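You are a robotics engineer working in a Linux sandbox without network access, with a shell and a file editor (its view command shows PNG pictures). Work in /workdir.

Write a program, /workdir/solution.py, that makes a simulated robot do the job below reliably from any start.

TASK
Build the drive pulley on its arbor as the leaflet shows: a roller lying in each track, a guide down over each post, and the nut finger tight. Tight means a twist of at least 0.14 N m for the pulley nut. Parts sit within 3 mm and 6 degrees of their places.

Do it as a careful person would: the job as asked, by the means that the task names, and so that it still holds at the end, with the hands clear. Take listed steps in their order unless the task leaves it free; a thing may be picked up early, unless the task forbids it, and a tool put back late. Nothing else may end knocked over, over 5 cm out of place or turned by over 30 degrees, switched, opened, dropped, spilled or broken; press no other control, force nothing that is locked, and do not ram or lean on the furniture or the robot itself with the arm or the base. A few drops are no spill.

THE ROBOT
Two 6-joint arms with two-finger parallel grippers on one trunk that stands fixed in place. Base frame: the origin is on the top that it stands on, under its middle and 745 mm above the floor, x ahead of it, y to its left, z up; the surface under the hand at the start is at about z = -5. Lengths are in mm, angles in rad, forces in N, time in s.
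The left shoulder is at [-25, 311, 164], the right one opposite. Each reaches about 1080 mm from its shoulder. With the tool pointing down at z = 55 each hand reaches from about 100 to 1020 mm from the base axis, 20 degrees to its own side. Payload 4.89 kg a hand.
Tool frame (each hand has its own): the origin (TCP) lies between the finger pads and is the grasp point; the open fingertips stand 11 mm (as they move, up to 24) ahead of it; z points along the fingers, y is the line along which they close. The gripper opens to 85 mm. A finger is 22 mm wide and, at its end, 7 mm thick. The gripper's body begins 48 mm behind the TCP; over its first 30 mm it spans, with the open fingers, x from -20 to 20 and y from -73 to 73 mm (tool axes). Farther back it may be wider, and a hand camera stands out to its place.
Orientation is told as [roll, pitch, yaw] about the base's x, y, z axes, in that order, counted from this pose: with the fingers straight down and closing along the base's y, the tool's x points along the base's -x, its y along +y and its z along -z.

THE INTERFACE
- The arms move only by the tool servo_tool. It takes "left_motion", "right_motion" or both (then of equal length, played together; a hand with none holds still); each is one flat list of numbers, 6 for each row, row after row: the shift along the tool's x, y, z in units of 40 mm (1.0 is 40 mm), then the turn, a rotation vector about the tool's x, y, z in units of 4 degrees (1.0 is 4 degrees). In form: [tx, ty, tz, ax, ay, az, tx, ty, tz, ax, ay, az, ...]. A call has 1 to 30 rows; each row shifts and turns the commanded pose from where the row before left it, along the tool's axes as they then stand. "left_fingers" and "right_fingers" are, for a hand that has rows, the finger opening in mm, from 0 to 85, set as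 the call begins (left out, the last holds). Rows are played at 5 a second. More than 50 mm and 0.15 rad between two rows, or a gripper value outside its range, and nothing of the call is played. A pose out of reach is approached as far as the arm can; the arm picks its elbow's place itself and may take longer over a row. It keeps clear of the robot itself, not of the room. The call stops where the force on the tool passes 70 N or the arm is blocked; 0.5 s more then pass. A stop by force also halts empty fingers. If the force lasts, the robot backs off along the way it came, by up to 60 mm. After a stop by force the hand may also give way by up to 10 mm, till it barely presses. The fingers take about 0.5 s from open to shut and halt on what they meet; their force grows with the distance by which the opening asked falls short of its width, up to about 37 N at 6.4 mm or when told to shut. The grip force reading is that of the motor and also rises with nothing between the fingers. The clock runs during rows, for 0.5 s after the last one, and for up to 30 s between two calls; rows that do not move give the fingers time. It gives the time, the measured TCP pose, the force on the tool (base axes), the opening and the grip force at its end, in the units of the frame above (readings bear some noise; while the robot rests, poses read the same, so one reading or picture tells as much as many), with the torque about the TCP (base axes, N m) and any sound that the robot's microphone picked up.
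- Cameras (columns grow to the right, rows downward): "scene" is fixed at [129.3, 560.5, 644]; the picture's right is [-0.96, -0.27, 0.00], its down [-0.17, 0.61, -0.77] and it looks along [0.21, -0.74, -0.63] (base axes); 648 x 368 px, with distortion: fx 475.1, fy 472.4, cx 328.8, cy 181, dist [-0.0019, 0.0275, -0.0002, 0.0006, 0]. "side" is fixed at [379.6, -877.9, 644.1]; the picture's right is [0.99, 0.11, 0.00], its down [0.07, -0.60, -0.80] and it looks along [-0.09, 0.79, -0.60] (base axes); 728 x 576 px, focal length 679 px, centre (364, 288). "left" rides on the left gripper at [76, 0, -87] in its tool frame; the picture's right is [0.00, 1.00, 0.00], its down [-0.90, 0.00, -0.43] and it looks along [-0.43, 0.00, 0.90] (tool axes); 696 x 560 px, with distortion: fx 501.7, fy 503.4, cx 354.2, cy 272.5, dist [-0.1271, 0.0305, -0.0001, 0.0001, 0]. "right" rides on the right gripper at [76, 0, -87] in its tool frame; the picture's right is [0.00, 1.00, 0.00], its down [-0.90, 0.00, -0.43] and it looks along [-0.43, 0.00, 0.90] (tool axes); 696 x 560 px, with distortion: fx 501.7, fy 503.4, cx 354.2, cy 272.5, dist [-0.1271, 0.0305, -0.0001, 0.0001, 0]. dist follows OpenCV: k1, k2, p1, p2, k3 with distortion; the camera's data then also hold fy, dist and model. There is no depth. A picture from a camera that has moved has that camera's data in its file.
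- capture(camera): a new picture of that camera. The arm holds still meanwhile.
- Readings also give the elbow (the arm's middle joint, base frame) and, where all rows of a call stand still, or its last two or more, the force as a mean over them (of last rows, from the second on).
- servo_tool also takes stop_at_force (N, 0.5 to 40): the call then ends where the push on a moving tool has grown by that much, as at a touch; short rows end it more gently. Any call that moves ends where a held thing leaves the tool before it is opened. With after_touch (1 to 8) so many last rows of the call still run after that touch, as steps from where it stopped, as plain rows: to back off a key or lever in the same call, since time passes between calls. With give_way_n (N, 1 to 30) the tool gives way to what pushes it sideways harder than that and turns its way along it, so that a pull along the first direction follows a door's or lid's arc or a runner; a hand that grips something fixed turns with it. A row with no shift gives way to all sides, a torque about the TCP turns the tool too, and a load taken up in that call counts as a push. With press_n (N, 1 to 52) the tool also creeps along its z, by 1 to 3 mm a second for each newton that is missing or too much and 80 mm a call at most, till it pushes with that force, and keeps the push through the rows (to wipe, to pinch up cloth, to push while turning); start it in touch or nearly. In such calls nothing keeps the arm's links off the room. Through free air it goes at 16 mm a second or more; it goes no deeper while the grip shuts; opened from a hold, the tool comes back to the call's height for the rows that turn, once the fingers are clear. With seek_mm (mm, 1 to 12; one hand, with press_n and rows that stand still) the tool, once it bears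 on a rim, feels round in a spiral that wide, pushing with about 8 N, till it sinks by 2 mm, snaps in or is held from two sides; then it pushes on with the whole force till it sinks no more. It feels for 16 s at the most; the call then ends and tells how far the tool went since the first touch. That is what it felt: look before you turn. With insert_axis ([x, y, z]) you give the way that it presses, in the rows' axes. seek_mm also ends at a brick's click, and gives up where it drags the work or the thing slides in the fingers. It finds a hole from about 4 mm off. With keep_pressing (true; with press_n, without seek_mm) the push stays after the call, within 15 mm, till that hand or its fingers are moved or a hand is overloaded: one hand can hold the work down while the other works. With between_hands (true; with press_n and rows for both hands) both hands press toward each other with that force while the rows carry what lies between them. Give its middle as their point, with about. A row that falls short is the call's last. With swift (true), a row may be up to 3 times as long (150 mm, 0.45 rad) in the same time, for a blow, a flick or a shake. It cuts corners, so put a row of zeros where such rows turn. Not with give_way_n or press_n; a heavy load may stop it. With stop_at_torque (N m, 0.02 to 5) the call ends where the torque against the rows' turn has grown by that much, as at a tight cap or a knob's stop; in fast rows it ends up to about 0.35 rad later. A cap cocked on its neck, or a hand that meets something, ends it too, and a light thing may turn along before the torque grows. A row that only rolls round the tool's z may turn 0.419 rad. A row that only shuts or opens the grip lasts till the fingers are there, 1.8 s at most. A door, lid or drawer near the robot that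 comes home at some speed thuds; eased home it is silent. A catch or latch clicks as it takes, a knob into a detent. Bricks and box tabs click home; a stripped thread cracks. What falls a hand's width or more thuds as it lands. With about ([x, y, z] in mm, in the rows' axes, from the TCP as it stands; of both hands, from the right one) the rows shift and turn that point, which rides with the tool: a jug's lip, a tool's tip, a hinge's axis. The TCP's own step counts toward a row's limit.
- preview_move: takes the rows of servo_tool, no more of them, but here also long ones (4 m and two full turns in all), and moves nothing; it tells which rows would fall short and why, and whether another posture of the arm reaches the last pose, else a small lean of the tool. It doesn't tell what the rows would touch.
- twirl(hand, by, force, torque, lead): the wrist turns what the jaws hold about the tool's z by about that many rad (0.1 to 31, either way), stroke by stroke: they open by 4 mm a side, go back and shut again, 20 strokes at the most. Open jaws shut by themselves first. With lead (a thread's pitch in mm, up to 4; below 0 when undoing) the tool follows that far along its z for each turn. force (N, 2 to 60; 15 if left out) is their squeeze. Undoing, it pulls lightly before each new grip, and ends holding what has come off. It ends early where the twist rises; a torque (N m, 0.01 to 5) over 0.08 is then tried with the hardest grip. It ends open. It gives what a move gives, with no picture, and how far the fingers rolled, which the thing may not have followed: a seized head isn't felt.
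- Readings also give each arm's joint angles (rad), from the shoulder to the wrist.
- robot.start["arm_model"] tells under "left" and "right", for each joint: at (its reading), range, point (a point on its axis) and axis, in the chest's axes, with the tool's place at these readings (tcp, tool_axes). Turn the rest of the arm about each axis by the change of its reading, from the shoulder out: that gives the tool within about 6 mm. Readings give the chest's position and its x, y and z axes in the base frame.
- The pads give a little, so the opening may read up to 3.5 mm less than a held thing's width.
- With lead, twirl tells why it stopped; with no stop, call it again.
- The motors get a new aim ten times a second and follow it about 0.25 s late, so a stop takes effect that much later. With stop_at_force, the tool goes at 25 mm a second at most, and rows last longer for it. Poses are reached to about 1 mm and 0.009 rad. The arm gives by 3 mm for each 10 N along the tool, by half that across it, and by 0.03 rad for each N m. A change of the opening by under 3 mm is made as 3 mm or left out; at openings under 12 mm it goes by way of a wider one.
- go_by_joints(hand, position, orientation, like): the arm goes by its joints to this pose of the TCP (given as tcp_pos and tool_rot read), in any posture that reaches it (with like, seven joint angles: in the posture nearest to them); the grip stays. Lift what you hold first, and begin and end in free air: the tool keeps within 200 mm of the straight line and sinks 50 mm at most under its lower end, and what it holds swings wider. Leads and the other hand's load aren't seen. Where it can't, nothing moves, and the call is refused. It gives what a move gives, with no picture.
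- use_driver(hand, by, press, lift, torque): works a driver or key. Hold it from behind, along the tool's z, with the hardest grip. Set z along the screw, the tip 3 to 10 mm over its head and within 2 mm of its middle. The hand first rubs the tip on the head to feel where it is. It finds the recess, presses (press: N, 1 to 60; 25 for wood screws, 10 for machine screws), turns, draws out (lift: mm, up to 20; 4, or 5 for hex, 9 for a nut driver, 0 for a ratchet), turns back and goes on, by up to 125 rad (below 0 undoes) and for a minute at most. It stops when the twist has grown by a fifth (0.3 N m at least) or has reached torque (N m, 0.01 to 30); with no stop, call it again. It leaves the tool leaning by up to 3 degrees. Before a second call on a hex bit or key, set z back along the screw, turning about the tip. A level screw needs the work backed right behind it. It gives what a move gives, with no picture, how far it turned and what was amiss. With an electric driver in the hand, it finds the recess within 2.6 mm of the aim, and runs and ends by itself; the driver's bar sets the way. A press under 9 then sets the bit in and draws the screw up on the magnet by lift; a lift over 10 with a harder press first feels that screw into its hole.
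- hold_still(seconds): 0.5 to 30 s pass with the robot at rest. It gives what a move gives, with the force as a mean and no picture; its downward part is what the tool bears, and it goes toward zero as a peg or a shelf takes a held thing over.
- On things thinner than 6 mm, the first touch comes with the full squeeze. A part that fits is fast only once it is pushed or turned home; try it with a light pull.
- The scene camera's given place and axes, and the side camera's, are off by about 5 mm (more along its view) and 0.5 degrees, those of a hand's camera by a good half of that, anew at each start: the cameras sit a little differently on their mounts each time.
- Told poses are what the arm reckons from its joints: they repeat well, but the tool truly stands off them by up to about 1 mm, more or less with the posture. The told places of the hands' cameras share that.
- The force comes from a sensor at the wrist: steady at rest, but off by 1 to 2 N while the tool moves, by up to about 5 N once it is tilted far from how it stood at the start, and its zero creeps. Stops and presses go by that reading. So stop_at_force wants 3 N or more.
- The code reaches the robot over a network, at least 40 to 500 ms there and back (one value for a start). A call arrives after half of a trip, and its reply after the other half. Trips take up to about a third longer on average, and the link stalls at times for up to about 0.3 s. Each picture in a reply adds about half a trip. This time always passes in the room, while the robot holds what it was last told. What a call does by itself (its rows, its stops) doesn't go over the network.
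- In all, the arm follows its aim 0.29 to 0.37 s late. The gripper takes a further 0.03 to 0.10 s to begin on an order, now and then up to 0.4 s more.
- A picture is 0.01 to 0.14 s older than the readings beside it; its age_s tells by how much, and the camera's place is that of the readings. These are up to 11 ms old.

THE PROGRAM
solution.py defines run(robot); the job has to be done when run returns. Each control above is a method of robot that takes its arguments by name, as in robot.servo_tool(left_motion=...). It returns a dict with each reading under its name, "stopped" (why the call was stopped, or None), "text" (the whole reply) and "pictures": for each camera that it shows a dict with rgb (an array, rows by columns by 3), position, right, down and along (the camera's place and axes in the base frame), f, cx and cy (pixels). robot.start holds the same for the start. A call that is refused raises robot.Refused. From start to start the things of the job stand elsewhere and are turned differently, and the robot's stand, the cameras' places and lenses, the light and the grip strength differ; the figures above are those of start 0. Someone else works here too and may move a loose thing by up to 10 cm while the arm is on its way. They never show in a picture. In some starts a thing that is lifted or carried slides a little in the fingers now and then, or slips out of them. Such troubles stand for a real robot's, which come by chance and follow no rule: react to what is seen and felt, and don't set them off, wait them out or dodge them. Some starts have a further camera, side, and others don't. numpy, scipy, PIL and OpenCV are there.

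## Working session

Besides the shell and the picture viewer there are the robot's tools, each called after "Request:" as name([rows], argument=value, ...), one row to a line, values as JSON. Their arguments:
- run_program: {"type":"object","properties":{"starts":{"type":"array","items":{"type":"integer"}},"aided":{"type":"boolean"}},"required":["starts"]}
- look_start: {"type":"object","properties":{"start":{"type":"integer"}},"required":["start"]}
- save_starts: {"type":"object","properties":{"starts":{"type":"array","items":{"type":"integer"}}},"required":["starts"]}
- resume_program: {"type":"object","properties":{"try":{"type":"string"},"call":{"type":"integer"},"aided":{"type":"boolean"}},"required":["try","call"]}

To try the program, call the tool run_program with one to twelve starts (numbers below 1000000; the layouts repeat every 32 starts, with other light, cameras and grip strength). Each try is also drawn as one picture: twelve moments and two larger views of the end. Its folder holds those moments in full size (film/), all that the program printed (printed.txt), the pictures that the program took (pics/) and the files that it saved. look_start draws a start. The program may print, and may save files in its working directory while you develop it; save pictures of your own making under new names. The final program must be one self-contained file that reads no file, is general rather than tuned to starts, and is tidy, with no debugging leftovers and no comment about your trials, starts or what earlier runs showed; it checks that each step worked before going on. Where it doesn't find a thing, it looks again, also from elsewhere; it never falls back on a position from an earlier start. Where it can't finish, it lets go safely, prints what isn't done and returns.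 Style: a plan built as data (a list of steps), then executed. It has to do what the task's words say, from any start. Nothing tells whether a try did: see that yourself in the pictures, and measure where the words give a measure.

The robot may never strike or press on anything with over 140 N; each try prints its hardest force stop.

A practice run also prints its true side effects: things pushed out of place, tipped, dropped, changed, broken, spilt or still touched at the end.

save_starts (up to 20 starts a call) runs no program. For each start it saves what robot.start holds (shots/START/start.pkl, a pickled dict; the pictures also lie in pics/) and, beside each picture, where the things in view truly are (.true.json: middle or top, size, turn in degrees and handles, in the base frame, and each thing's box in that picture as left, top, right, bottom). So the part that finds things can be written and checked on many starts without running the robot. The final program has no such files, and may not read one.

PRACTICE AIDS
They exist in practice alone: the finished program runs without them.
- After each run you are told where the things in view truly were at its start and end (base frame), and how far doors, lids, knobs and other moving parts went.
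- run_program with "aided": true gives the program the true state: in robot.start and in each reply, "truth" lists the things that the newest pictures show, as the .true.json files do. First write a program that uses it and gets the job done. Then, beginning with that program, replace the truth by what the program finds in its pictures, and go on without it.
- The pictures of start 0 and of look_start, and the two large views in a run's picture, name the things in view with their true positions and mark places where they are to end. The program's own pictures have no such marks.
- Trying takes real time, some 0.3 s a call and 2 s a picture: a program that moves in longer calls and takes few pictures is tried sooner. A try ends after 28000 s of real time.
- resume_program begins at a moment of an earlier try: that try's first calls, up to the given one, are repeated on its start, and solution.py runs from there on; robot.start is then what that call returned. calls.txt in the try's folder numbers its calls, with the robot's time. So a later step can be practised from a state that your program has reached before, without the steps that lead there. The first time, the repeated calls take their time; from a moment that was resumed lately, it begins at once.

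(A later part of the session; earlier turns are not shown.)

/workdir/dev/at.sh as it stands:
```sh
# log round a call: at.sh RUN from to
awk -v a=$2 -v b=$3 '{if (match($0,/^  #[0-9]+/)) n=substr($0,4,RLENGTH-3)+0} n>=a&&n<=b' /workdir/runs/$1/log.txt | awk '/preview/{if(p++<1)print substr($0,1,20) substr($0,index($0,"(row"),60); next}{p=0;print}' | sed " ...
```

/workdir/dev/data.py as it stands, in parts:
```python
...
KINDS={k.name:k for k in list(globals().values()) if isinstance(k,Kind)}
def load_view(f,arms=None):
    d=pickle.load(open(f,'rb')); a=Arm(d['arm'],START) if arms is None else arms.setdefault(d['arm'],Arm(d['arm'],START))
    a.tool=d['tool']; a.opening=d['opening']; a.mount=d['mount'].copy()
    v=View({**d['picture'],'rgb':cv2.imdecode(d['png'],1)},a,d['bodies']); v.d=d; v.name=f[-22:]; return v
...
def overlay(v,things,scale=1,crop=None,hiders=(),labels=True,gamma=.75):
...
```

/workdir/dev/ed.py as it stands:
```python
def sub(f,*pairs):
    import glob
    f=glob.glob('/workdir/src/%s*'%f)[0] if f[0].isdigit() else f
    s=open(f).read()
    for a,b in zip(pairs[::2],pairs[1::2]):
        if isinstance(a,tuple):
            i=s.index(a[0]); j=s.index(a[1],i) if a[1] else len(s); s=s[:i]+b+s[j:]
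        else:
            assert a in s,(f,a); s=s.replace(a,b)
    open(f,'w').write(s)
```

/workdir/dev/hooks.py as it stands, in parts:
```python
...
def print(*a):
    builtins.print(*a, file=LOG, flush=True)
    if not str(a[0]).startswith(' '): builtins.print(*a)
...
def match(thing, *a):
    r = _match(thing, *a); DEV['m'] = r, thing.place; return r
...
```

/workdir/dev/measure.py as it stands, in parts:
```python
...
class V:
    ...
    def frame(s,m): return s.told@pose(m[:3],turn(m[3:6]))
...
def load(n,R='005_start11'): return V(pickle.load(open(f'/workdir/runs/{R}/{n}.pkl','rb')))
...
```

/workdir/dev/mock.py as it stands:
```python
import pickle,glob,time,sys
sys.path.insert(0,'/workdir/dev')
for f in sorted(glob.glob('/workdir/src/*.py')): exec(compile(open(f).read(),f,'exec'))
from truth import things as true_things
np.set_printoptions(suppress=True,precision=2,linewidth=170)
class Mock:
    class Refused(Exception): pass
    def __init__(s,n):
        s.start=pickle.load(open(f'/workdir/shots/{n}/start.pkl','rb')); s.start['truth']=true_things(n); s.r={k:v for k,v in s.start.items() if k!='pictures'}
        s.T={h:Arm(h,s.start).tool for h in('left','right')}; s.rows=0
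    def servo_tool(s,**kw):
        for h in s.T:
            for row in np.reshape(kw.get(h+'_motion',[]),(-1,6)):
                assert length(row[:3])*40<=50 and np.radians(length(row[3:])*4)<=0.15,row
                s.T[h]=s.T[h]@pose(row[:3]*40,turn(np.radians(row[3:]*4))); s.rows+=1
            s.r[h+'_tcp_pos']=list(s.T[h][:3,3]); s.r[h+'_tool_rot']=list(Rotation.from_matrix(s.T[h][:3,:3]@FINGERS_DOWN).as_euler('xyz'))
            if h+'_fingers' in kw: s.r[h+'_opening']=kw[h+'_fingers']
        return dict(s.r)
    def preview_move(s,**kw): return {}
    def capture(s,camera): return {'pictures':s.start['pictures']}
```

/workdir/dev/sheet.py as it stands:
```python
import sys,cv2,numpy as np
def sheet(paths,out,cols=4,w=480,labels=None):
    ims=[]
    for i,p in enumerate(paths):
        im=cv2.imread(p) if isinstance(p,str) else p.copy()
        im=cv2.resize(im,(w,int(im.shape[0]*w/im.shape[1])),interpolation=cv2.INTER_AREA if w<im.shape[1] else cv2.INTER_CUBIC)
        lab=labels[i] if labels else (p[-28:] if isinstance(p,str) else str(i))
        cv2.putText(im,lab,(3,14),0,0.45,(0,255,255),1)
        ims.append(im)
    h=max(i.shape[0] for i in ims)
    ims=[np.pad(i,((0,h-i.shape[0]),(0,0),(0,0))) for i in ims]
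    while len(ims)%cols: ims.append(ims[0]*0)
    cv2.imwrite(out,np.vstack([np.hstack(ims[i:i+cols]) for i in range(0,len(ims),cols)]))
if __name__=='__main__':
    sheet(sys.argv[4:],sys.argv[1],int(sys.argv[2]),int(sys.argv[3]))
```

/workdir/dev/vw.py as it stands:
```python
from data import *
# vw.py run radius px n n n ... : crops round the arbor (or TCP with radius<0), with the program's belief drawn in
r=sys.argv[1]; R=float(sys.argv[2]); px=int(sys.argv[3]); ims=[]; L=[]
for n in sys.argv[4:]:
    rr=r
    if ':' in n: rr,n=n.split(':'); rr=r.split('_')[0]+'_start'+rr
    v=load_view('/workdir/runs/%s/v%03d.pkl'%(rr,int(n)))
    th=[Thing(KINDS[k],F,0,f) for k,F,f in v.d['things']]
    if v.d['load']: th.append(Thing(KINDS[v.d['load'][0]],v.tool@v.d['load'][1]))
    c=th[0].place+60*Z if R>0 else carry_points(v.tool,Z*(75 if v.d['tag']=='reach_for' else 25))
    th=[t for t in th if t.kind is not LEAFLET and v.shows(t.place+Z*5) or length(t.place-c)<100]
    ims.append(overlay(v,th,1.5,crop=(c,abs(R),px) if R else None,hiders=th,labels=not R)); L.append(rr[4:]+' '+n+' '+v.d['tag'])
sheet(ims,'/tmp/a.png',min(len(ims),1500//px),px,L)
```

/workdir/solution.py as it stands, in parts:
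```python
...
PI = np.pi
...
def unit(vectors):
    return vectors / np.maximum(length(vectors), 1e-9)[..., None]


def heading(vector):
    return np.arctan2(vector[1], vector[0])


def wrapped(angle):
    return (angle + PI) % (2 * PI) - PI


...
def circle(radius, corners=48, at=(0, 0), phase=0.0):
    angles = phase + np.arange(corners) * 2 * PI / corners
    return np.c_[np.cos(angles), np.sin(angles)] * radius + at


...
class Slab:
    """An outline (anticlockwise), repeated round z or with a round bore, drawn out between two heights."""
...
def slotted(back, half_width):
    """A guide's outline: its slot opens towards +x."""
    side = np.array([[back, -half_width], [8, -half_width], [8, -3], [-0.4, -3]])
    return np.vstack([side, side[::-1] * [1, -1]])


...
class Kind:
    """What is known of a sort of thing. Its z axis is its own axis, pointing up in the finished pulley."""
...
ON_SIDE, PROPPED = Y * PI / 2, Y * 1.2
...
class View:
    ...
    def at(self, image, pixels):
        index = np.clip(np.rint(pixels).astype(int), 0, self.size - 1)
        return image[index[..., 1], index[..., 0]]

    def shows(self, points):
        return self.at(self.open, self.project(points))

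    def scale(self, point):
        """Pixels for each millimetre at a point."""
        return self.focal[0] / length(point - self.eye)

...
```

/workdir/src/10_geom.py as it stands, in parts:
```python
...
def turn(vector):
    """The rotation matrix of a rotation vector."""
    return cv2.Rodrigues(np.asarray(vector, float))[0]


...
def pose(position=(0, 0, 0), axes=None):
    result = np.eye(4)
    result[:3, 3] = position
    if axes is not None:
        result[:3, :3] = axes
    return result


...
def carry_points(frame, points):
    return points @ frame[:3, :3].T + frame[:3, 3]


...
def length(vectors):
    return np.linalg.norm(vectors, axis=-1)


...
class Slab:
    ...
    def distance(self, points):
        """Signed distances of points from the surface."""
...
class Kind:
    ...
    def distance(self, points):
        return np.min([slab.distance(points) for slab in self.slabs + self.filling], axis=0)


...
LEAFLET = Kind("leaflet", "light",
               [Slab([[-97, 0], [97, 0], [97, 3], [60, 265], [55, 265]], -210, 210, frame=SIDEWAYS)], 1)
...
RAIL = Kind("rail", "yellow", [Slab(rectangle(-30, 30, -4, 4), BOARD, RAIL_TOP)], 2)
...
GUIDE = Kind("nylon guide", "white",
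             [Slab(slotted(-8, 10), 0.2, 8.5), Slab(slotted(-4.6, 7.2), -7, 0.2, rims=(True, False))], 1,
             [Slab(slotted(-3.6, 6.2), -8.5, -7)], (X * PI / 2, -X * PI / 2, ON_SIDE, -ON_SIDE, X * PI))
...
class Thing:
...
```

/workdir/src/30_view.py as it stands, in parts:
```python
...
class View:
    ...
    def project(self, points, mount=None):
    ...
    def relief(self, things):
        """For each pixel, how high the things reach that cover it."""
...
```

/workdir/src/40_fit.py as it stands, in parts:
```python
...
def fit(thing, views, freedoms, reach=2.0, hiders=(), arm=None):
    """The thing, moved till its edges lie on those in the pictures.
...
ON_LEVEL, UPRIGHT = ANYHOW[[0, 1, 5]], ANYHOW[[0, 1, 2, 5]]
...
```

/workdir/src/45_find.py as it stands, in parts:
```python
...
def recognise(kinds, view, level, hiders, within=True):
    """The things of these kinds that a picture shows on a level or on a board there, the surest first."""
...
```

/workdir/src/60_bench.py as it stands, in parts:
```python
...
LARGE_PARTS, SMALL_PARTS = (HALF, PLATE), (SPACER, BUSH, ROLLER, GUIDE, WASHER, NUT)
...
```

```bash
cd /workdir/dev; sh at.sh 025_start7 345 412 150 | grep -v 'view\|> take\|> fetch\|study'; python vw.py 025_start7 70 370 78 82 83 86 87 90 95 100
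```

```text
  #345 right 3 {'right': 36.8} [409.0, -76.7, 95.4] F [0.2, -0.6, -0.5] o 36.4  
  #346 right 6  [409.3, -76.9, 143.9] F [-0.1, -0.2, -0.1] o 36.4  
 > place
 > measure_stack arbor [ 0.16 -0.06  0.  ] 0.0 pulley half [0.11 0.02 0.  ] 0.1 ramp plate [ 0.23 -0.23  0.  ] 0.3
 > sits ramp plate True m 0.72 off [0.02 0.01 0.  ]
 > mount ramp plate ==============================
  #349 right 6 {'right': 85.0} [433.5, -64.4, 161.6] F [-0.3, -0.3, -0.9] o 85.2  
 > measure_stack arbor [-0.32  0.4   0.  ] 0.2 pulley half [-0.36  0.11  0.  ] 0.1 ramp plate [-0.36 -0.03  0.  ] -0.4
 > sits nylon guide False m 0.00 off [-1.22 -0.21  0.  ]
  #352 right 9 {'right': 85.0} [601.9, -208.6, 145.7] F [0.5, 0.4, 1.1] o 85.2  
  #355 right 21 {'right': 34.0} [575.3, -193.4, 83.6] F [0.0, 0.3, -0.6] o 34.0  
 > reach_for nylon guide [ 574.7  -193.44    8.91] moved [ 0.05 -0.04  1.27] [-0.3  0.1  0.2] foot 2.1 m 0.83 ('right', (0.6), 34, True)
  #358 right 3 {'right': 34.0} [575.6, -193.6, 65.3] F [0.0, -0.9, -0.6] o 34.0  
  #359 right 10 {'saf': 5.0} [574.9, -193.8, 34.9] F [0.9, -0.5, 0.1] o 34.0  
  #360 right 3 {'right': 13.0} [574.9, -193.8, 35.0] F [0.6, 0.1, 0.1] o 20.0  
  #361 right 3  [575.2, -193.6, 65.1] F [0.4, -1.0, 0.1] o 20.0  
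  #363 right 14  [446.8, -64.5, 146.0] F [0.2, -1.0, 0.5] o 20.0  
 > measure_hold [ 0.09 -0.23 -0.  ] [-0.   0.  -0.7]
 > measure_stack arbor [-0.17 -0.11  0.  ] -0.3 pulley half [-0.04 -0.01  0.  ] -0.2 ramp plate [0.13 0.13 0.  ] 0.1
  #365 right 1  [447.1, -63.8, 142.8] F [-0.8, -0.8, -0.4] o 20.0  
  #366 right 24 {'saf': 7} [447.6, -63.7, 94.7] F [1.1, -0.9, 0.7] o 20.0  24 : TOUCH 
 > sink True off goal [-0.04 -0.1   0.16]
  #367 right 3 {'right': 30.0} [447.6, -63.7, 94.7] F [1.2, -0.9, -0.4] o 30.0  
  #368 right 7  [447.3, -63.8, 150.2] F [0.7, 0.3, -0.7] o 30.0  
 > place
 > measure_stack arbor [-0.03  0.11  0.  ] 0.1 pulley half [-0.1   0.02  0.  ] 0.1 ramp plate [-0.22  0.16  0.  ] -0.3
 > sits nylon guide True m 0.84 off [ 0.81 -0.03  0.  ]
 > mount nylon guide ==============================
  #371 right 5 {'right': 85.0} [361.9, -49.1, 161.3] F [0.7, -0.4, -0.6] o 84.8  
 > measure_stack arbor [0.91 0.17 0.  ] 0.1 pulley half [0.56 0.01 0.  ] 0.1 ramp plate [ 0.58 -0.1   0.  ] -0.4
 > sits nylon guide False m -0.01 off [0.44 0.23 0.  ]
  #374 right 9 {'right': 85.0} [257.3, -226.6, 146.0] F [1.9, 0.8, 1.5] o 84.8  
  #377 right 9 {'right': 34.0} [231.7, -210.3, 83.8] F [0.4, -0.6, -0.4] o 34.4  
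 > reach_for nylon guide [ 231.81 -210.38    6.71] moved [-0.04  0.13 -0.89] [ 0.1 -0.3 -0. ] foot -0.1 m 0.80 ('right', (0.1), 34, True)
  #380 right 3 {'right': 34.0} [231.7, -210.7, 62.7] F [0.2, -0.2, -0.8] o 34.4  
  #381 right 10 {'saf': 5.0} [232.3, -210.6, 33.1] F [0.1, -0.2, 0.0] o 34.4  
  #382 right 3 {'right': 13.0} [232.4, -210.5, 33.2] F [-1.1, 0.4, 2.6] o 20.0  
  #383 right 3  [231.9, -210.3, 63.1] F [0.1, -0.3, 0.0] o 20.0  
  #385 right 21  [377.5, -48.4, 146.7] F [0.4, -0.7, -0.6] o 20.0  
 > measure_hold [-0.62  0.01 -0.  ] [0.  0.  0.2]
 > measure_stack arbor [0.28 0.16 0.  ] -0.2 pulley half [ 0.83 -0.44  0.  ] -0.2 ramp plate [-0.05  0.3   0.  ] 0.6
  #387 right 1  [378.5, -49.0, 143.6] F [0.0, 0.0, -0.3] o 20.0  
  #388 right 24 {'saf': 7} [378.4, -48.8, 92.8] F [0.1, -0.6, 2.7] o 20.0  
 > sink True off goal [-0.68  0.7  -2.14]
  #389 right 3 {'right': 30.0} [378.5, -48.8, 92.1] F [0.1, 0.8, 1.1] o 30.0  
  #390 right 7  [378.7, -49.1, 149.8] F [0.3, -0.5, 0.0] o 30.0  
 > place
 > measure_stack arbor [-0.17 -0.05  0.  ] -0.2 pulley half [ 0.28 -0.1   0.  ] -0.4 ramp plate [ 0.04 -0.27  0.  ] 1.0
 > sits nylon guide True m 0.80 off [-1.26  0.49  0.  ]
 > mount nylon guide ==============================
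  #393 right 10 {'right': 85.0} [401.4, -132.3, 160.6] F [0.3, -0.3, 0.2] o 84.8  
 > measure_stack arbor [-0.18  0.26  0.  ] 0.1 pulley half [-0.64  0.57  0.  ] 0.5 ramp plate [0.48 0.84 0.  ] -0.9
 > sits nylon guide False m -0.03 off [-0.38  0.25  0.  ]
  #396 right 10 {'right': 85.0} [283.0, 125.5, 144.1] F [0.3, -0.9, -1.0] o 84.8  
  #399 right 11 {'right': 34.0} [299.6, 99.3, 83.0] F [-0.1, 0.0, -0.6] o 33.6  
 > reach_for nylon guide [299.17  98.34   5.6 ] moved [-0.26 -0.63 -1.62] [-4.4  3.  -1.1] foot -2.2 m 0.21 ('right', (0.2), 34, True)
  #402 right 3 {'right': 34.0} [302.4, 103.9, 61.1] F [0.2, -0.6, -0.5] o 33.6  
  #403 right 10 {'saf': 5.0} [300.5, 100.8, 31.3] F [0.7, -0.6, -0.6] o 33.6  
  #404 right 3 {'right': 13.0} [300.5, 100.8, 31.4] F [0.4, -1.0, 0.2] o 20.0  
  #405 right 3  [300.3, 100.4, 61.5] F [-0.1, -1.0, -0.6] o 20.0  
  #407 right 28  [401.7, -116.7, 145.9] F [-0.1, -0.5, 0.3] o 20.0  
 > measure_hold [-0.11 -0.26  0.  ] [0.  0.  0.4]
 > measure_stack arbor [-0.33  0.04  0.  ] 0.1 pulley half [-0.17 -0.31  0.  ] -0.2 ramp plate [ 0.11 -0.61  0.  ] -0.7
  #409 right 1  [401.1, -117.5, 143.7] F [0.5, -0.1, 0.1] o 20.0  
  #410 right 24 {'saf': 7} [401.5, -117.4, 107.7] F [0.2, 0.5, 1.1] o 20.0  15 : TOUCH 
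 > sink False off goal [ 0.48  0.07 13.29]
  #411 right 2  [401.3, -117.3, 111.9] F [0.3, 0.0, -0.3] o 20.0  
  #412 right 16 {'saf': 7} [401.9, -118.0, 107.5] F [0.7, -0.1, 1.2] o 20.0  7 : TOUCH 
 > sink False off goal [-0.   -0.35 13.09]
```

View /tmp/a.png

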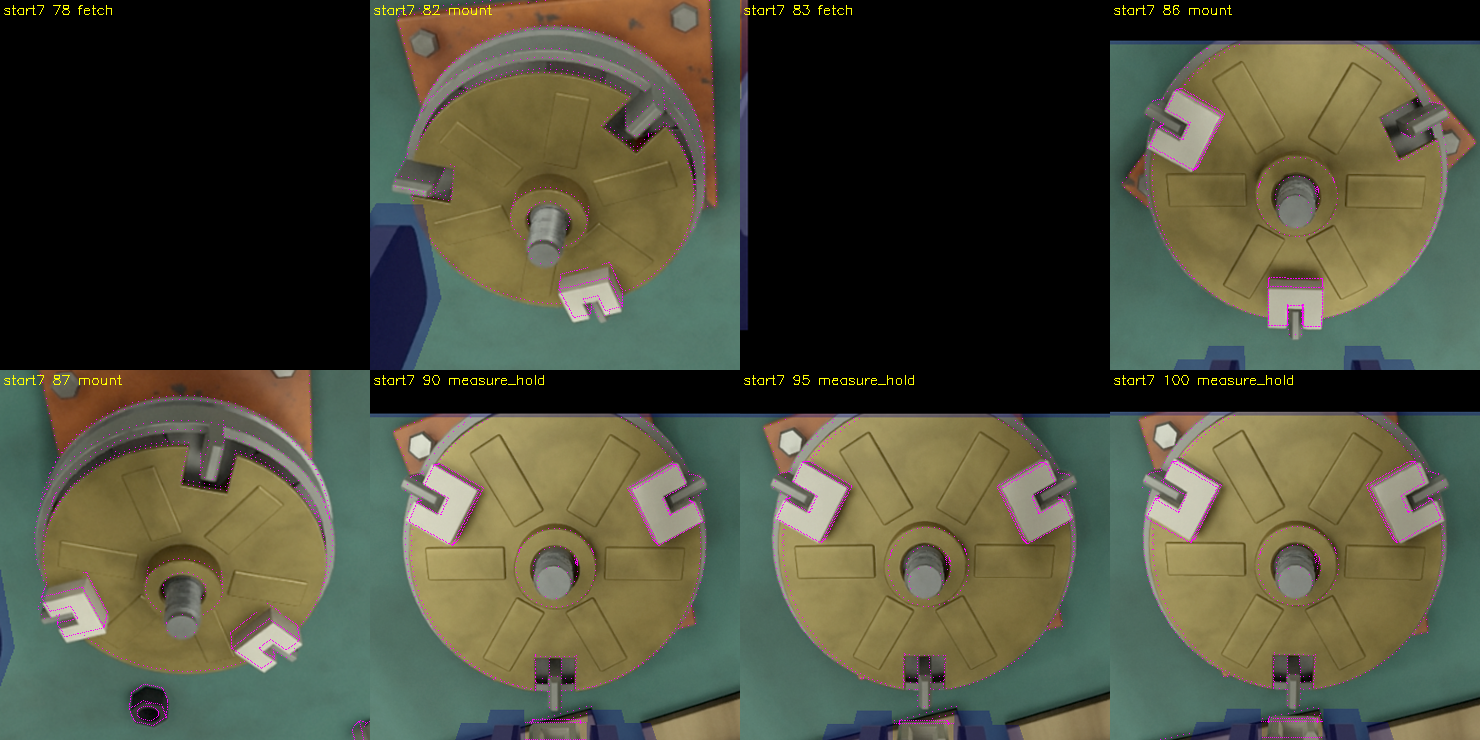

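```bash
cd /workdir/dev; cat > vk.py <<'E'
from data import *
# vk.py run kindword radius px n n ..: crops round the true place of the thing of that kind nearest the picture's middle, with what recognise finds
r=sys.argv[1]; word=sys.argv[2]; R=float(sys.argv[3]); px=int(sys.argv[4]); ims=[]; L=[]
for n in sys.argv[5:]:
    rr=r
    if ':' in n: rr,n=n.split(':'); rr=r.split('_')[0]+'_start'+rr
    v=load_view('/workdir/runs/%s/v%03d.pkl'%(rr,int(n)))
    th=[Thing(KINDS[k],F,0,f) for k,F,f in v.d['things']]
    if v.d['load']: th.append(Thing(KINDS[v.d['load'][0]],v.tool@v.d['load'][1]))
    aim=v.project(carry_points(v.tool,Z*(75 if v.d['tag']=='reach_for' else 25))) if v.d['tag'] in('reach_for','measure_hold') else v.centre
    ts=[t for t in v.d['truth'] or [] if word in t['name']] or [dict(centre=t.place,yaw=0,tilt=-1) for t in th if word in t.kind.name]
    t=min(ts,key=lambda t:length(v.project(np.array(t['centre']))-aim)); c=np.array(t['centre'])
    if v.d['tag'] in('fetch','survey','make_room'):
        th=[x for x in th if x.seat or x.kind not in SMALL_PARTS+(RAIL,)]; th=th+recognise(SMALL_PARTS,v,v.d['table'],th)
    th=[x for x in th if x.kind is not LEAFLET and length(x.place-c)<R+x.kind.radius]
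    ims.append(overlay(v,th,1.5,crop=(c,R,px),hiders=th)); L.append('%s %s %s y%d t%d'%(rr[9:],n,v.d['tag'][:5],t['yaw'],t['tilt']))
sheet(ims,'/tmp/a.png',min(len(ims),1500//px),px,L)
E
python vk.py 025_start7 guide 22 250 88 89 90 93 94 103 104 106 107 4:88 4:89 4:97 4:98 11:102 11:103 11:104 11:105 20:82 20:83 23:95 23:96 23:109 23:110 23:111
```

```text
(no output)
```

View /tmp/a.png

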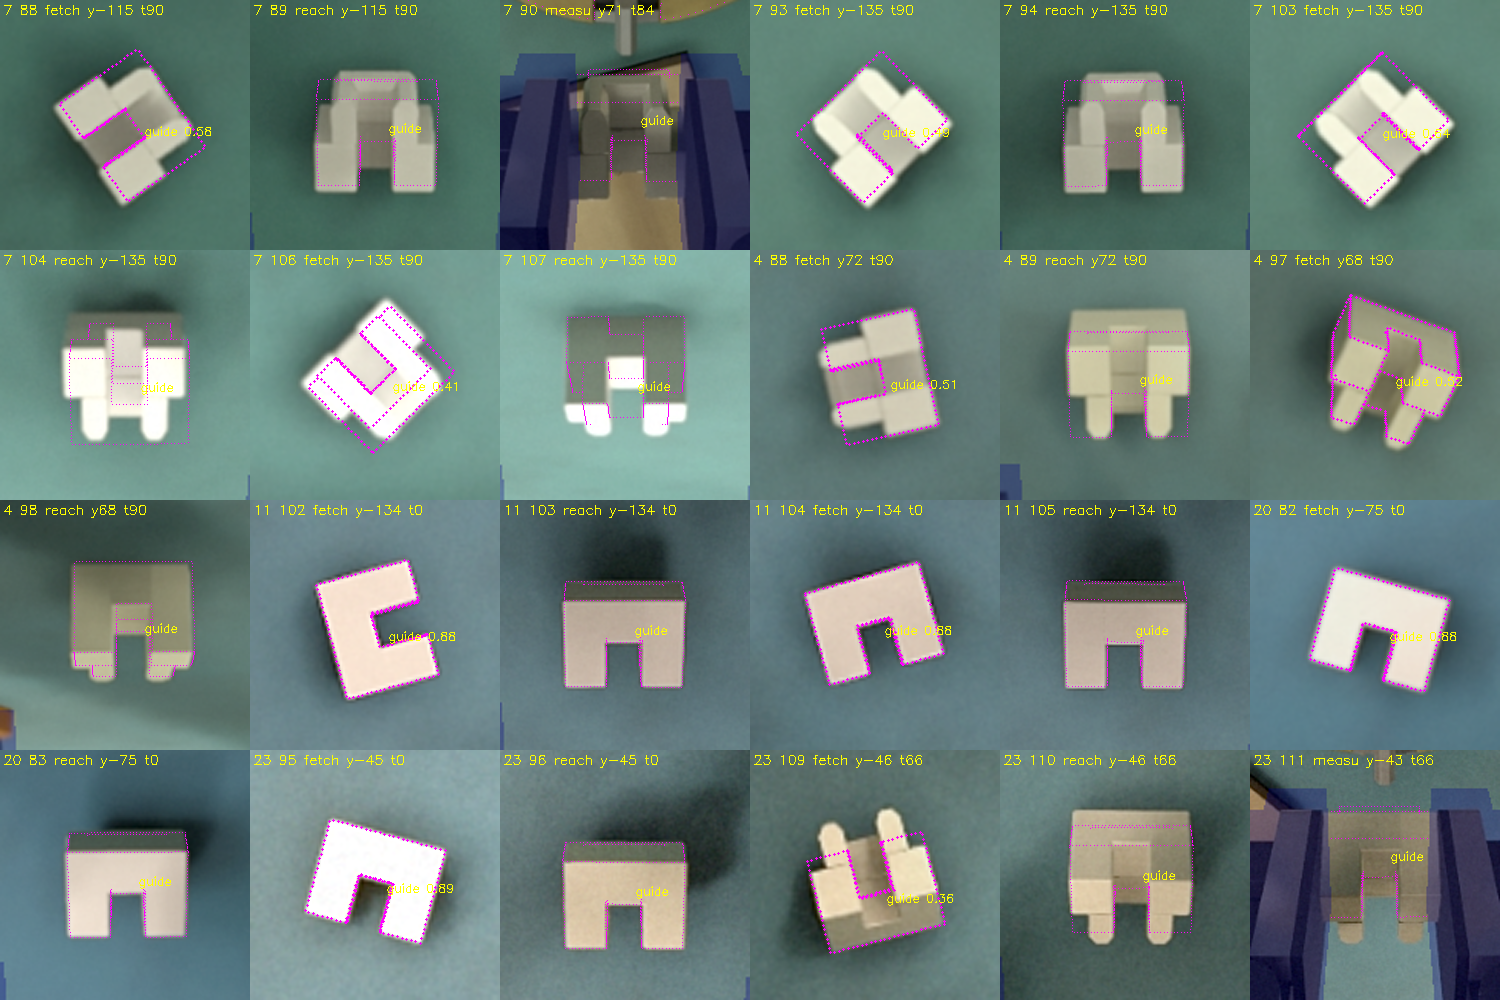

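```bash
cd /workdir/dev; cat > /tmp/t.py <<'E'
from data import *
idx=[]
for f in sorted(glob.glob('/workdir/runs/02[2-5]_*/v*.pkl')):
    d=pickle.load(open(f,'rb')); e=np.array(d['picture']['position'])
    for t in d['truth'] or []:
        if t['name'] in KINDS and KINDS[t['name']] in SMALL_PARTS+LARGE_PARTS: idx.append((f,d['tag'],t,d['table'] if 'table' in d else 0,length(e-t['centre'])))
pickle.dump(idx,open('/tmp/idx.pkl','wb'))
g=[x for x in idx if 'guide' in x[2]['name'] and x[2]['tilt']>20 and x[2]['foot_top_z'][0]<x[3]+10]
print(g[0][2])
import collections
c=collections.defaultdict(list)
for f,tag,t,tb,d in g: c[f.split('/')[3],round(t['tilt']),round(t['yaw']),round(t['foot_top_z'][1]-t['foot_top_z'][0],1)].append('%s%s%d'%(f[-7:-4],tag[0],d))
for k in c: print(k,' '.join(c[k][:12]))
E
./py /tmp/t.py
```

```text
{'name': 'nylon guide', 'centre': [337.0, 81.0, 4.0], 'size': [16.0, 20.0, 17.0], 'yaw': -46.0, 'tilt': 66, 'foot_top_z': [-6.0, 15.0]}
('025_start23', 66, -46, 21.0) 101m352 102f258 103f353 104f496 105f642 106f648 107f534 108f518 109f251 110r182
('025_start23', 66, 22, 21.0) 113m337 114f246 115f340 116f545 117f251 118r182
('025_start23', 66, 23, 21.0) 121m336 122f246 123r180 124f238 125f338 126f250 127f497 128f681 129f670 130f576 131f560 132f497
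('025_start4', 90, 72, 16.0) 079m286 080f255 081f300 082r246 083m268 084m270 085m303 086f316 087f508 088f249 089r179
('025_start4', 90, 68, 16.0) 090m269 091f261 092f321 093f468 094f611 095f531 096f466 097f250 098r180 099m268 100f250 101f320
('025_start7', 90, -115, 16.0) 025m347 026r338 027m147 028m338 029m292 030m261 031f450 032r384 033m298 034m299 035f360 036r355
('025_start7', 90, -135, 16.0) 092m282 093f248 094r180 097m282 098f250 099r180 102m282 103f252 104r181 105m357 106f251 107r179
('025_start7', 90, 135, 16.0) 116m257 117f246 118f337 119f250 120f501 121f672
```

```bash
cd /workdir/dev; cat > g1.py <<'E'
from data import *
ims=[];L=[]
for s,n in [(7,88),(7,89),(7,104),(7,107),(4,88),(4,97),(23,109),(23,110)]:
    v=load_view('/workdir/runs/025_start%d/v%03d.pkl'%(s,n)); t=[t for t in v.d['truth'] if 'guide' in t['name'] and t['tilt']>20][0]
    best=None
    for k in (0,1):
        g=Thing(GUIDE,pose(t['centre'],turn(Z*np.radians(t['yaw']+180*k))@turn(-Y*np.radians(t['tilt']))))
        g.frame[2,3]+=v.d['table']-g.foot
        g=fit(g,[v],ON_LEVEL,2); g.score=match(g,v,v.relief([]),True)
        if best is None or g.score>best.score: best=g
    ims.append(overlay(v,[best],crop=(best.place,16,370),labels=False,gamma=1.3)); L.append('%d %d %.2f'%(s,n,best.score))
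sheet(ims,'/tmp/a.png',4,370,L)
E
./py g1.py
```

```text
(no output)
```

View /tmp/a.png

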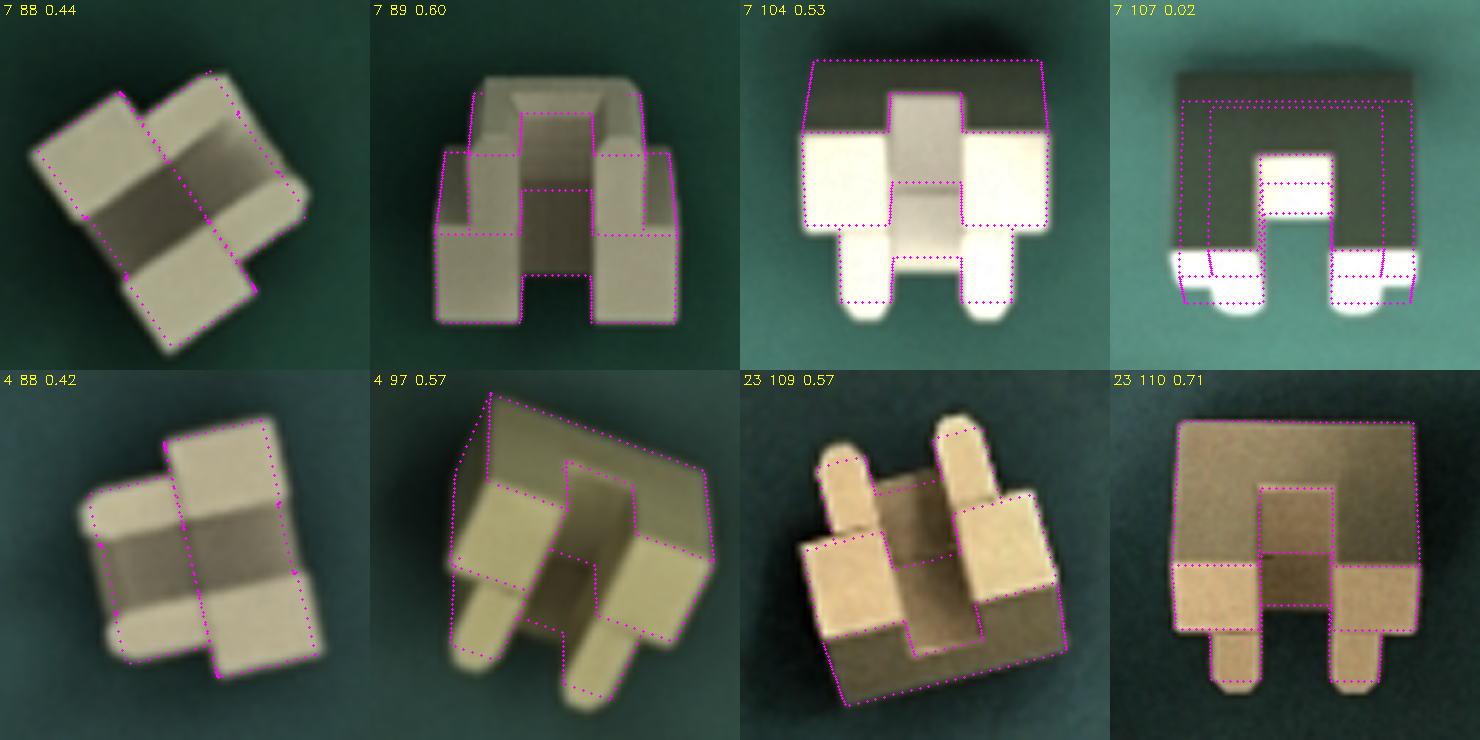

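```bash
cd /workdir/dev; cp ../solution.py ../bak/v4.py; cat > /tmp/p.py <<'E'
from ed import sub
sub('10','''def post(radius''','''class Wire:
    """A run of edges through some corners, and its mirror image across y."""

    def __init__(self, *corners):
        self.sides = [(start * flip, end * flip) for start, end in itertools.pairwise(np.array(corners, float))
                      for flip in ([1, 1, 1], [1, -1, 1])]

    def edges(self, eye, spacing):
        steps = [(start + unit(end - start) * step, unit(end - start)) for start, end in self.sides
                 for step in np.arange(spacing / 2, length(end - start), spacing)]
        return np.reshape(steps, (-1, 2, 3)).swapaxes(0, 1)


def post(radius''',
'''    topples: tuple = ()                            # the turns that lay it on another side
''','''    topples: tuple = ()                            # the turns that lay it on another side
    wires: tuple = ()                              # further edges
''',
('GUIDE = Kind(','WASHER = Kind('),'''GUIDE = Kind("nylon guide", "white", [], 1,
             [Slab(slotted(-8, 10), 0.2, 8.5), Slab(slotted(-4.6, 7.2), -7, 0.2), Slab(slotted(-3.6, 6.2), -8.5, -7)],
             (*(sign * turned for sign in (1, -1) for turned in (X * PI / 2, X * 1.2, ON_SIDE)), -Y * 1.15, X * PI),
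             (Wire((-8, 0, 8.5), (-8, 10, 8.5), (8, 10, 8.5), (8, 3, 8.5), (-0.4, 3, 8.5), (-0.4, 0, 8.5)),
              Wire((8, 3, 8.5), (8, 3, -7), (8, 4.2, -8.5), (8, 6.2, -8.5), (8, 7.2, -7), (8, 7.2, 0), (8, 10, 0)),
              Wire((8, 10, 8.5), (8, 10, 0), (-8, 10, 0), (-8, 0, 0)), Wire((-8, 10, 8.5), (-8, 10, 0)),
              Wire((-4.6, 7.2, 0), (-4.6, 7.2, -7)), Wire((8, 6.2, -8.5), (-3.6, 6.2, -8.5), (-3.6, 0, -8.5))))
''')
sub('40','[slab.edges(eye, spacing) for slab in kind.slabs]','[part.edges(eye, spacing) for part in (*kind.slabs, *kind.wires)]')
E
./py /tmp/p.py; cat > g2.py <<'E'
from data import *
idx=pickle.load(open('/tmp/idx.pkl','rb'))
g=[x for x in idx if 'guide' in x[2]['name'] and x[2]['foot_top_z'][0]<x[3]+10 and x[4]<310]
lying=[x for x in g if x[2]['tilt']>20]; up=[x for x in g if x[2]['tilt']<20 and x[4]<265][::9]
for name,S in (('lying',lying),('up',up)):
  out=[];t0=time.time()
  for f,tag,t,tb,d in S:
    v=load_view(f); c=np.array(t['centre'])
    if not v.shows(c+np.c_[circle(16,8),np.zeros(8)]).all(): continue
    th=[Thing(KINDS[k],F,0,s) for k,F,s in v.d['things']]; th=[x for x in th if x.seat or x.kind not in SMALL_PARTS+(RAIL,)]
    if v.at(v.relief(th),v.project(c))>c[2]: continue
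    m=np.zeros(v.open.shape,np.uint8); cv2.circle(m,tuple(v.project(c).astype(int).tolist()),int(25*v.scale(c)),1,-1)
    r=[x for x in recognise([GUIDE],v,tb,th,m>0) if length(x.place-c)<10]
    if not r: out.append('%s:%s%s-'%(f.split('start')[1].split('/')[0],f[-7:-4],tag[0])); continue
    x=r[0]; tilt=np.degrees(np.arccos(x.frame[2,2])); ok=abs(tilt-t['tilt'])<12 and (t['tilt']>20 and x.frame[2,0]>.8 or t['tilt']<20 and abs(wrapped(heading(x.frame[:3,0])-np.radians(t['yaw'])))<.1)
    out.append('%.2f'%x.score if ok else '%s:%s%s!%d(%.2f)'%(f.split('start')[1].split('/')[0],f[-7:-4],tag[0],tilt,x.score))
  print(name,'%.1fs each'%((time.time()-t0)/len(out)))
  for k in range(0,len(out),22): print(' '.join(out[k:k+22]))
E
./py g2.py
```

```text
lying 0.5s each
0.61 0.67 23:110r- 0.69 0.66 0.75 0.66 0.71 0.74 0.66 0.63 0.59 0.67 0.67 0.67 4:088f!66(0.34) 0.78 0.68 0.61 0.68 4:098r- 0.69
4:100f!68(0.40) 0.66 0.71 7:088f!69(0.35) 0.81 7:093f- 0.84 7:098f!90(0.59) 0.79 7:103f!90(0.61) 0.57 7:106f- 7:107r- 7:109f- 0.54 7:112f- 0.82 7:117f!66(0.33) 7:119f-
up 0.5s each
0.79 0.50 0.77 0.85 0.87 0.74 0.65 0.79 0.63 0.81 0.78 0.46 0.77 0.69 0.73 0.84 0.76 0.77 0.89 0.82 11:103r- 0.87
0.85 0.82 0.64 0.89 0.43 0.64 0.78 0.76 0.79 0.72 0.67 0.58 0.79 0.81 0.78 0.55 0.78
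```

```bash
cd /workdir/dev; sed -i 's/for s,n in \[.*\]:/for s,n in [(7,88),(7,93),(7,98),(7,106),(7,107),(7,119),(4,88),(4,100)]:/; s/16,370/16,250/; s/4,370,L/6,250,L/' g1.py; ./py g1.py
```

```text
(no output)
```

View /tmp/a.png

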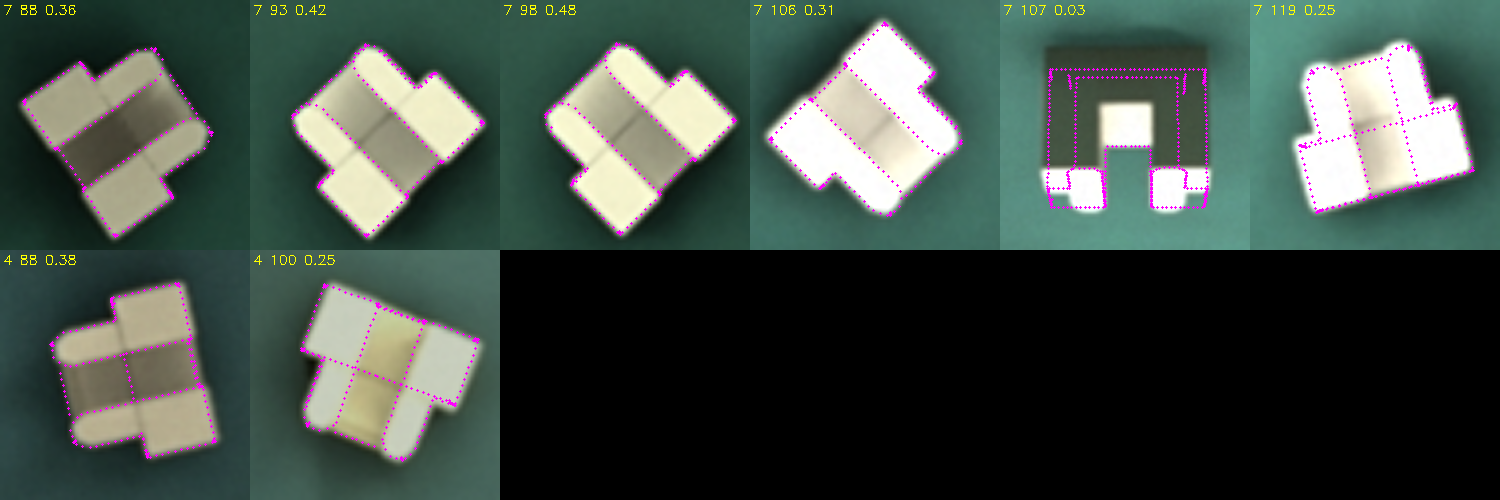

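```bash
cd /workdir/dev; cat > /tmp/p.py <<'E'
from ed import sub
sub('10','Slab(slotted(-4.6, 7.2), -7, 0.2), Slab(slotted(-3.6, 6.2), -8.5, -7)]','Slab(slotted(-4.6, 7.2), -7, 3), Slab(slotted(-3.6, 6.2), -8.5, -4)]')
sub('40',('    rays = points[:, None] + unit','    return points[shown], tangents[shown]\n\n\n@cache'),'''    towards = unit(eye - points)
    rays = points[:, None] + towards[:, None] * np.geomspace(0.7, 1.5 * kind.radius, 20)[:, None]
    shown = (kind.distance(rays).min(1) > -0.2 - kind.radius / 400) & (abs(np.sum(towards * tangents, 1)) < 0.93)
''','''that it doesn't hide from an eye itself."""''','''that it doesn't hide itself, and that aren't seen end-on."""''')
E
./py /tmp/p.py; ./py g2.py
```

```text
lying 0.5s each
0.69 0.70 23:110r- 0.69 0.66 0.75 0.66 0.82 0.74 0.71 0.63 0.81 0.67 0.67 0.67 0.80 0.78 0.69 0.65 0.68 4:098r- 0.69
0.78 0.66 0.79 0.81 0.81 0.79 0.84 0.82 0.79 0.84 0.58 0.80 7:107r- 0.78 0.54 0.80 0.82 0.74 0.67
up 0.5s each
0.79 0.86 0.77 0.87 0.87 0.76 0.65 0.90 0.89 0.88 0.79 0.80 0.82 0.77 0.87 0.84 0.83 0.85 0.89 0.78 11:103r- 0.87
0.85 0.83 0.87 0.89 23:057r!0(0.53) 0.65 0.78 0.85 0.81 0.81 0.88 0.85 0.79 0.81 0.79 0.87 0.80
```

```bash
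cd /workdir/dev; grep -n '^!' ../runs/025_start{8,15}/log.txt | cut -c9-150; sh at.sh 025_start15 158 172 150 | grep -v 'stack'; sh at.sh 025_start15 356 366 190; cat > /tmp/t.py <<'E'
import pickle
idx=pickle.load(open('/tmp/idx.pkl','rb'))
g=[x for x in idx if 'spacer' in x[2]['name'] and '025_start8/' in x[0] and x[2]['centre'][2]<10]
print(g[0][2],g[0][3],[(x[0][-7:-4],int(x[4])) for x in g if x[4]<350])
E
./py /tmp/t.py
```

```text
025_start8/log.txt:120:! #133 v30 place: stopped in row 19 (left hand): the held thing left the tool; the commanded pose is now the
025_start8/log.txt:312:! #330 v66 fetch: no black spacer ring was found within reach
025_start8/log.txt:492:! #516 v100 fetch: no black spacer ring was found within reach
025_start15/log.txt:176:! #168 v38 mount: the steel bush does not sit as it should
025_start15/log.txt:339:! #337 v78 fetch: no steel bush was found within reach
025_start15/log.txt:374:! #363 v84 sink: the pulley half slipped out of the fingers
025_start15/log.txt:512:! #508 v121 fetch: no pulley half was found within reach
025_start15/log.txt:639:! #639 v158 fetch: no pulley half was found within reach
  #158 right 3 {'press_n': 10, 'seek_mm': 3} [281.6, -61.8, 64.8] F [0.2, -0.2, 2.0] o 21.6  3 : it sank and bears again, or is held from two sides {'
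  #159 right 2 {'saf': 5.0} [281.6, -61.4, 64.9] F [-0.4, -0.4, 1.3] o 21.6  2 : TOUCH 
 > sink True off goal [ 0.    0.4  -0.78]
  #160 right 3 {'right': 31.6} [281.5, -61.4, 64.8] F [-0.4, -0.8, 0.9] o 32.1  
  #161 right 9  [281.2, -61.9, 149.2] F [-0.3, -0.4, 0.0] o 32.1  
 > place
  view 36 right mount
 > sits steel bush False m 0.24 off [-0.12  0.28  0.  ]
  #164 right 11 {'right': 85.0} [283.9, -78.2, 134.7] F [0.0, -0.2, 0.5] o 85.3  
  view 37 right mount
 > sits steel bush False m 0.11 off [0.07 0.14 0.  ]
  #167 right 15 {'right': 85.0} [299.3, -62.9, 134.4] F [-0.2, -0.9, 0.5] o 85.3  
  view 38 right mount
 > sits steel bush False m 0.15 off [-0.83  0.67  0.  ]
! #168 v38 mount: the steel bush does not sit as it should
  #170 right 4 {'right': 85.0} [298.3, -62.9, 134.5] F [-0.3, -0.6, 0.1] o 85.3  
  view 39 right mount
 > sits steel bush False m 0.13 off [-0.5   0.64  0.  ]
  #357 left 15  [288.3, -67.6, 147.6] F [-1.0, -2.2, -2.0] o 34.0  
  view 84 left measure_hold
 > measure_hold [ 0.34 -0.41  0.21] [-0.1 -0.   0.1]
 > measure_stack arbor [-0.26  0.14  0.  ] 0.0
  #359 left 1  [289.5, -67.3, 145.6] F [-0.9, -2.0, -2.0] o 34.0  
  #360 left 30 {'saf': 12} [289.8, -68.4, 107.1] F [0.0, -2.8, 2.0] o 34.0  
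  #361 left 11 {'saf': 12} [289.6, -67.6, 102.2] F [-0.6, -3.1, -1.0] o 34.0  8 : TOUCH 
 > sink False off goal [ 0.44 -0.27 34.06]
  #362 left 3 {'press_n': 10, 'seek_mm': 3} [292.4, -67.4, 101.6] F [-2.5, -3.3, 0.7] o 28.0  3 : the held thing left the tool {'the left tool went since the first touch': [2.3, 0.5, -0.5]}
  #363 left 7 {'saf': 12} [292.4, -68.3, 101.2] F [-1.5, -3.2, 1.3] o 28.0  6 : TOUCH 
! #363 v84 sink: the pulley half slipped out of the fingers
  #364 left 3 {'left': 28.0} [292.1, -67.8, 101.3] F [-1.6, -4.6, 1.1] o 28.0  
  #365 left 7  [293.1, -67.7, 161.5] F [-0.5, -2.8, 0.9] o 27.6  
{'name': 'black spacer ring', 'centre': [328.0, -72.0, 2.0], 'size': [38.0, 38.0, 3.0], 'yaw': -56.0, 'tilt': 157, 'foot_top_z': [-7.0, 11.0]} -7.227926256239009 [('031', 261), ('032', 286), ('033', 308), ('034', 242), (
```

```bash
cd /workdir/dev; python vk.py 025_start15 bush 45 300 36 37 38; cp /tmp/a.png /tmp/b1.png; python vk.py 025_start8 spacer 60 300 31 34; cp /tmp/a.png /tmp/b2.png; python vk.py 025_start15 half 75 300 83 84 85 86 87; python -c "
import cv2,numpy as np
a=[cv2.imread('/tmp/%s.png'%k) for k in ('b1','b2','a')]; cv2.imwrite('/tmp/a.png',np.vstack([np.hstack(a[:2]),a[2]]))"; grep -h -B3 -A3 "stop_at_force': 12}.*TOUCH" ../runs/02[45]*/log.txt | grep '> sink' | cut -c16-70 | tr '\n' ';'
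```

```text
 True off goal [ 0.14  0.22 29.86]; True off goal [ 0.46 -0.27 31.46]; True off goal [ 1.04  1.11 29.94]; True off goal [ 0.5   0.51 28.26]; True off goal [ 0.47 -0.45 27.38]; True off goal [ 0.7   0.32 30.43]; False off goal [ 0.44 -0.27 34.06]; True off goal [ 0.1  -0.4  30.59]; True off goal [ 0.59  0.94 32.04]; True off goal [ 0.89  0.37 27.49]; True off goal [ 0.72 -0.26 30.93]; True off goal [ 0.51 -0.08 30.99]; True off goal [ 1.07  0.78 28.16]; True off goal [ 1.04  0.26 32.12];
```

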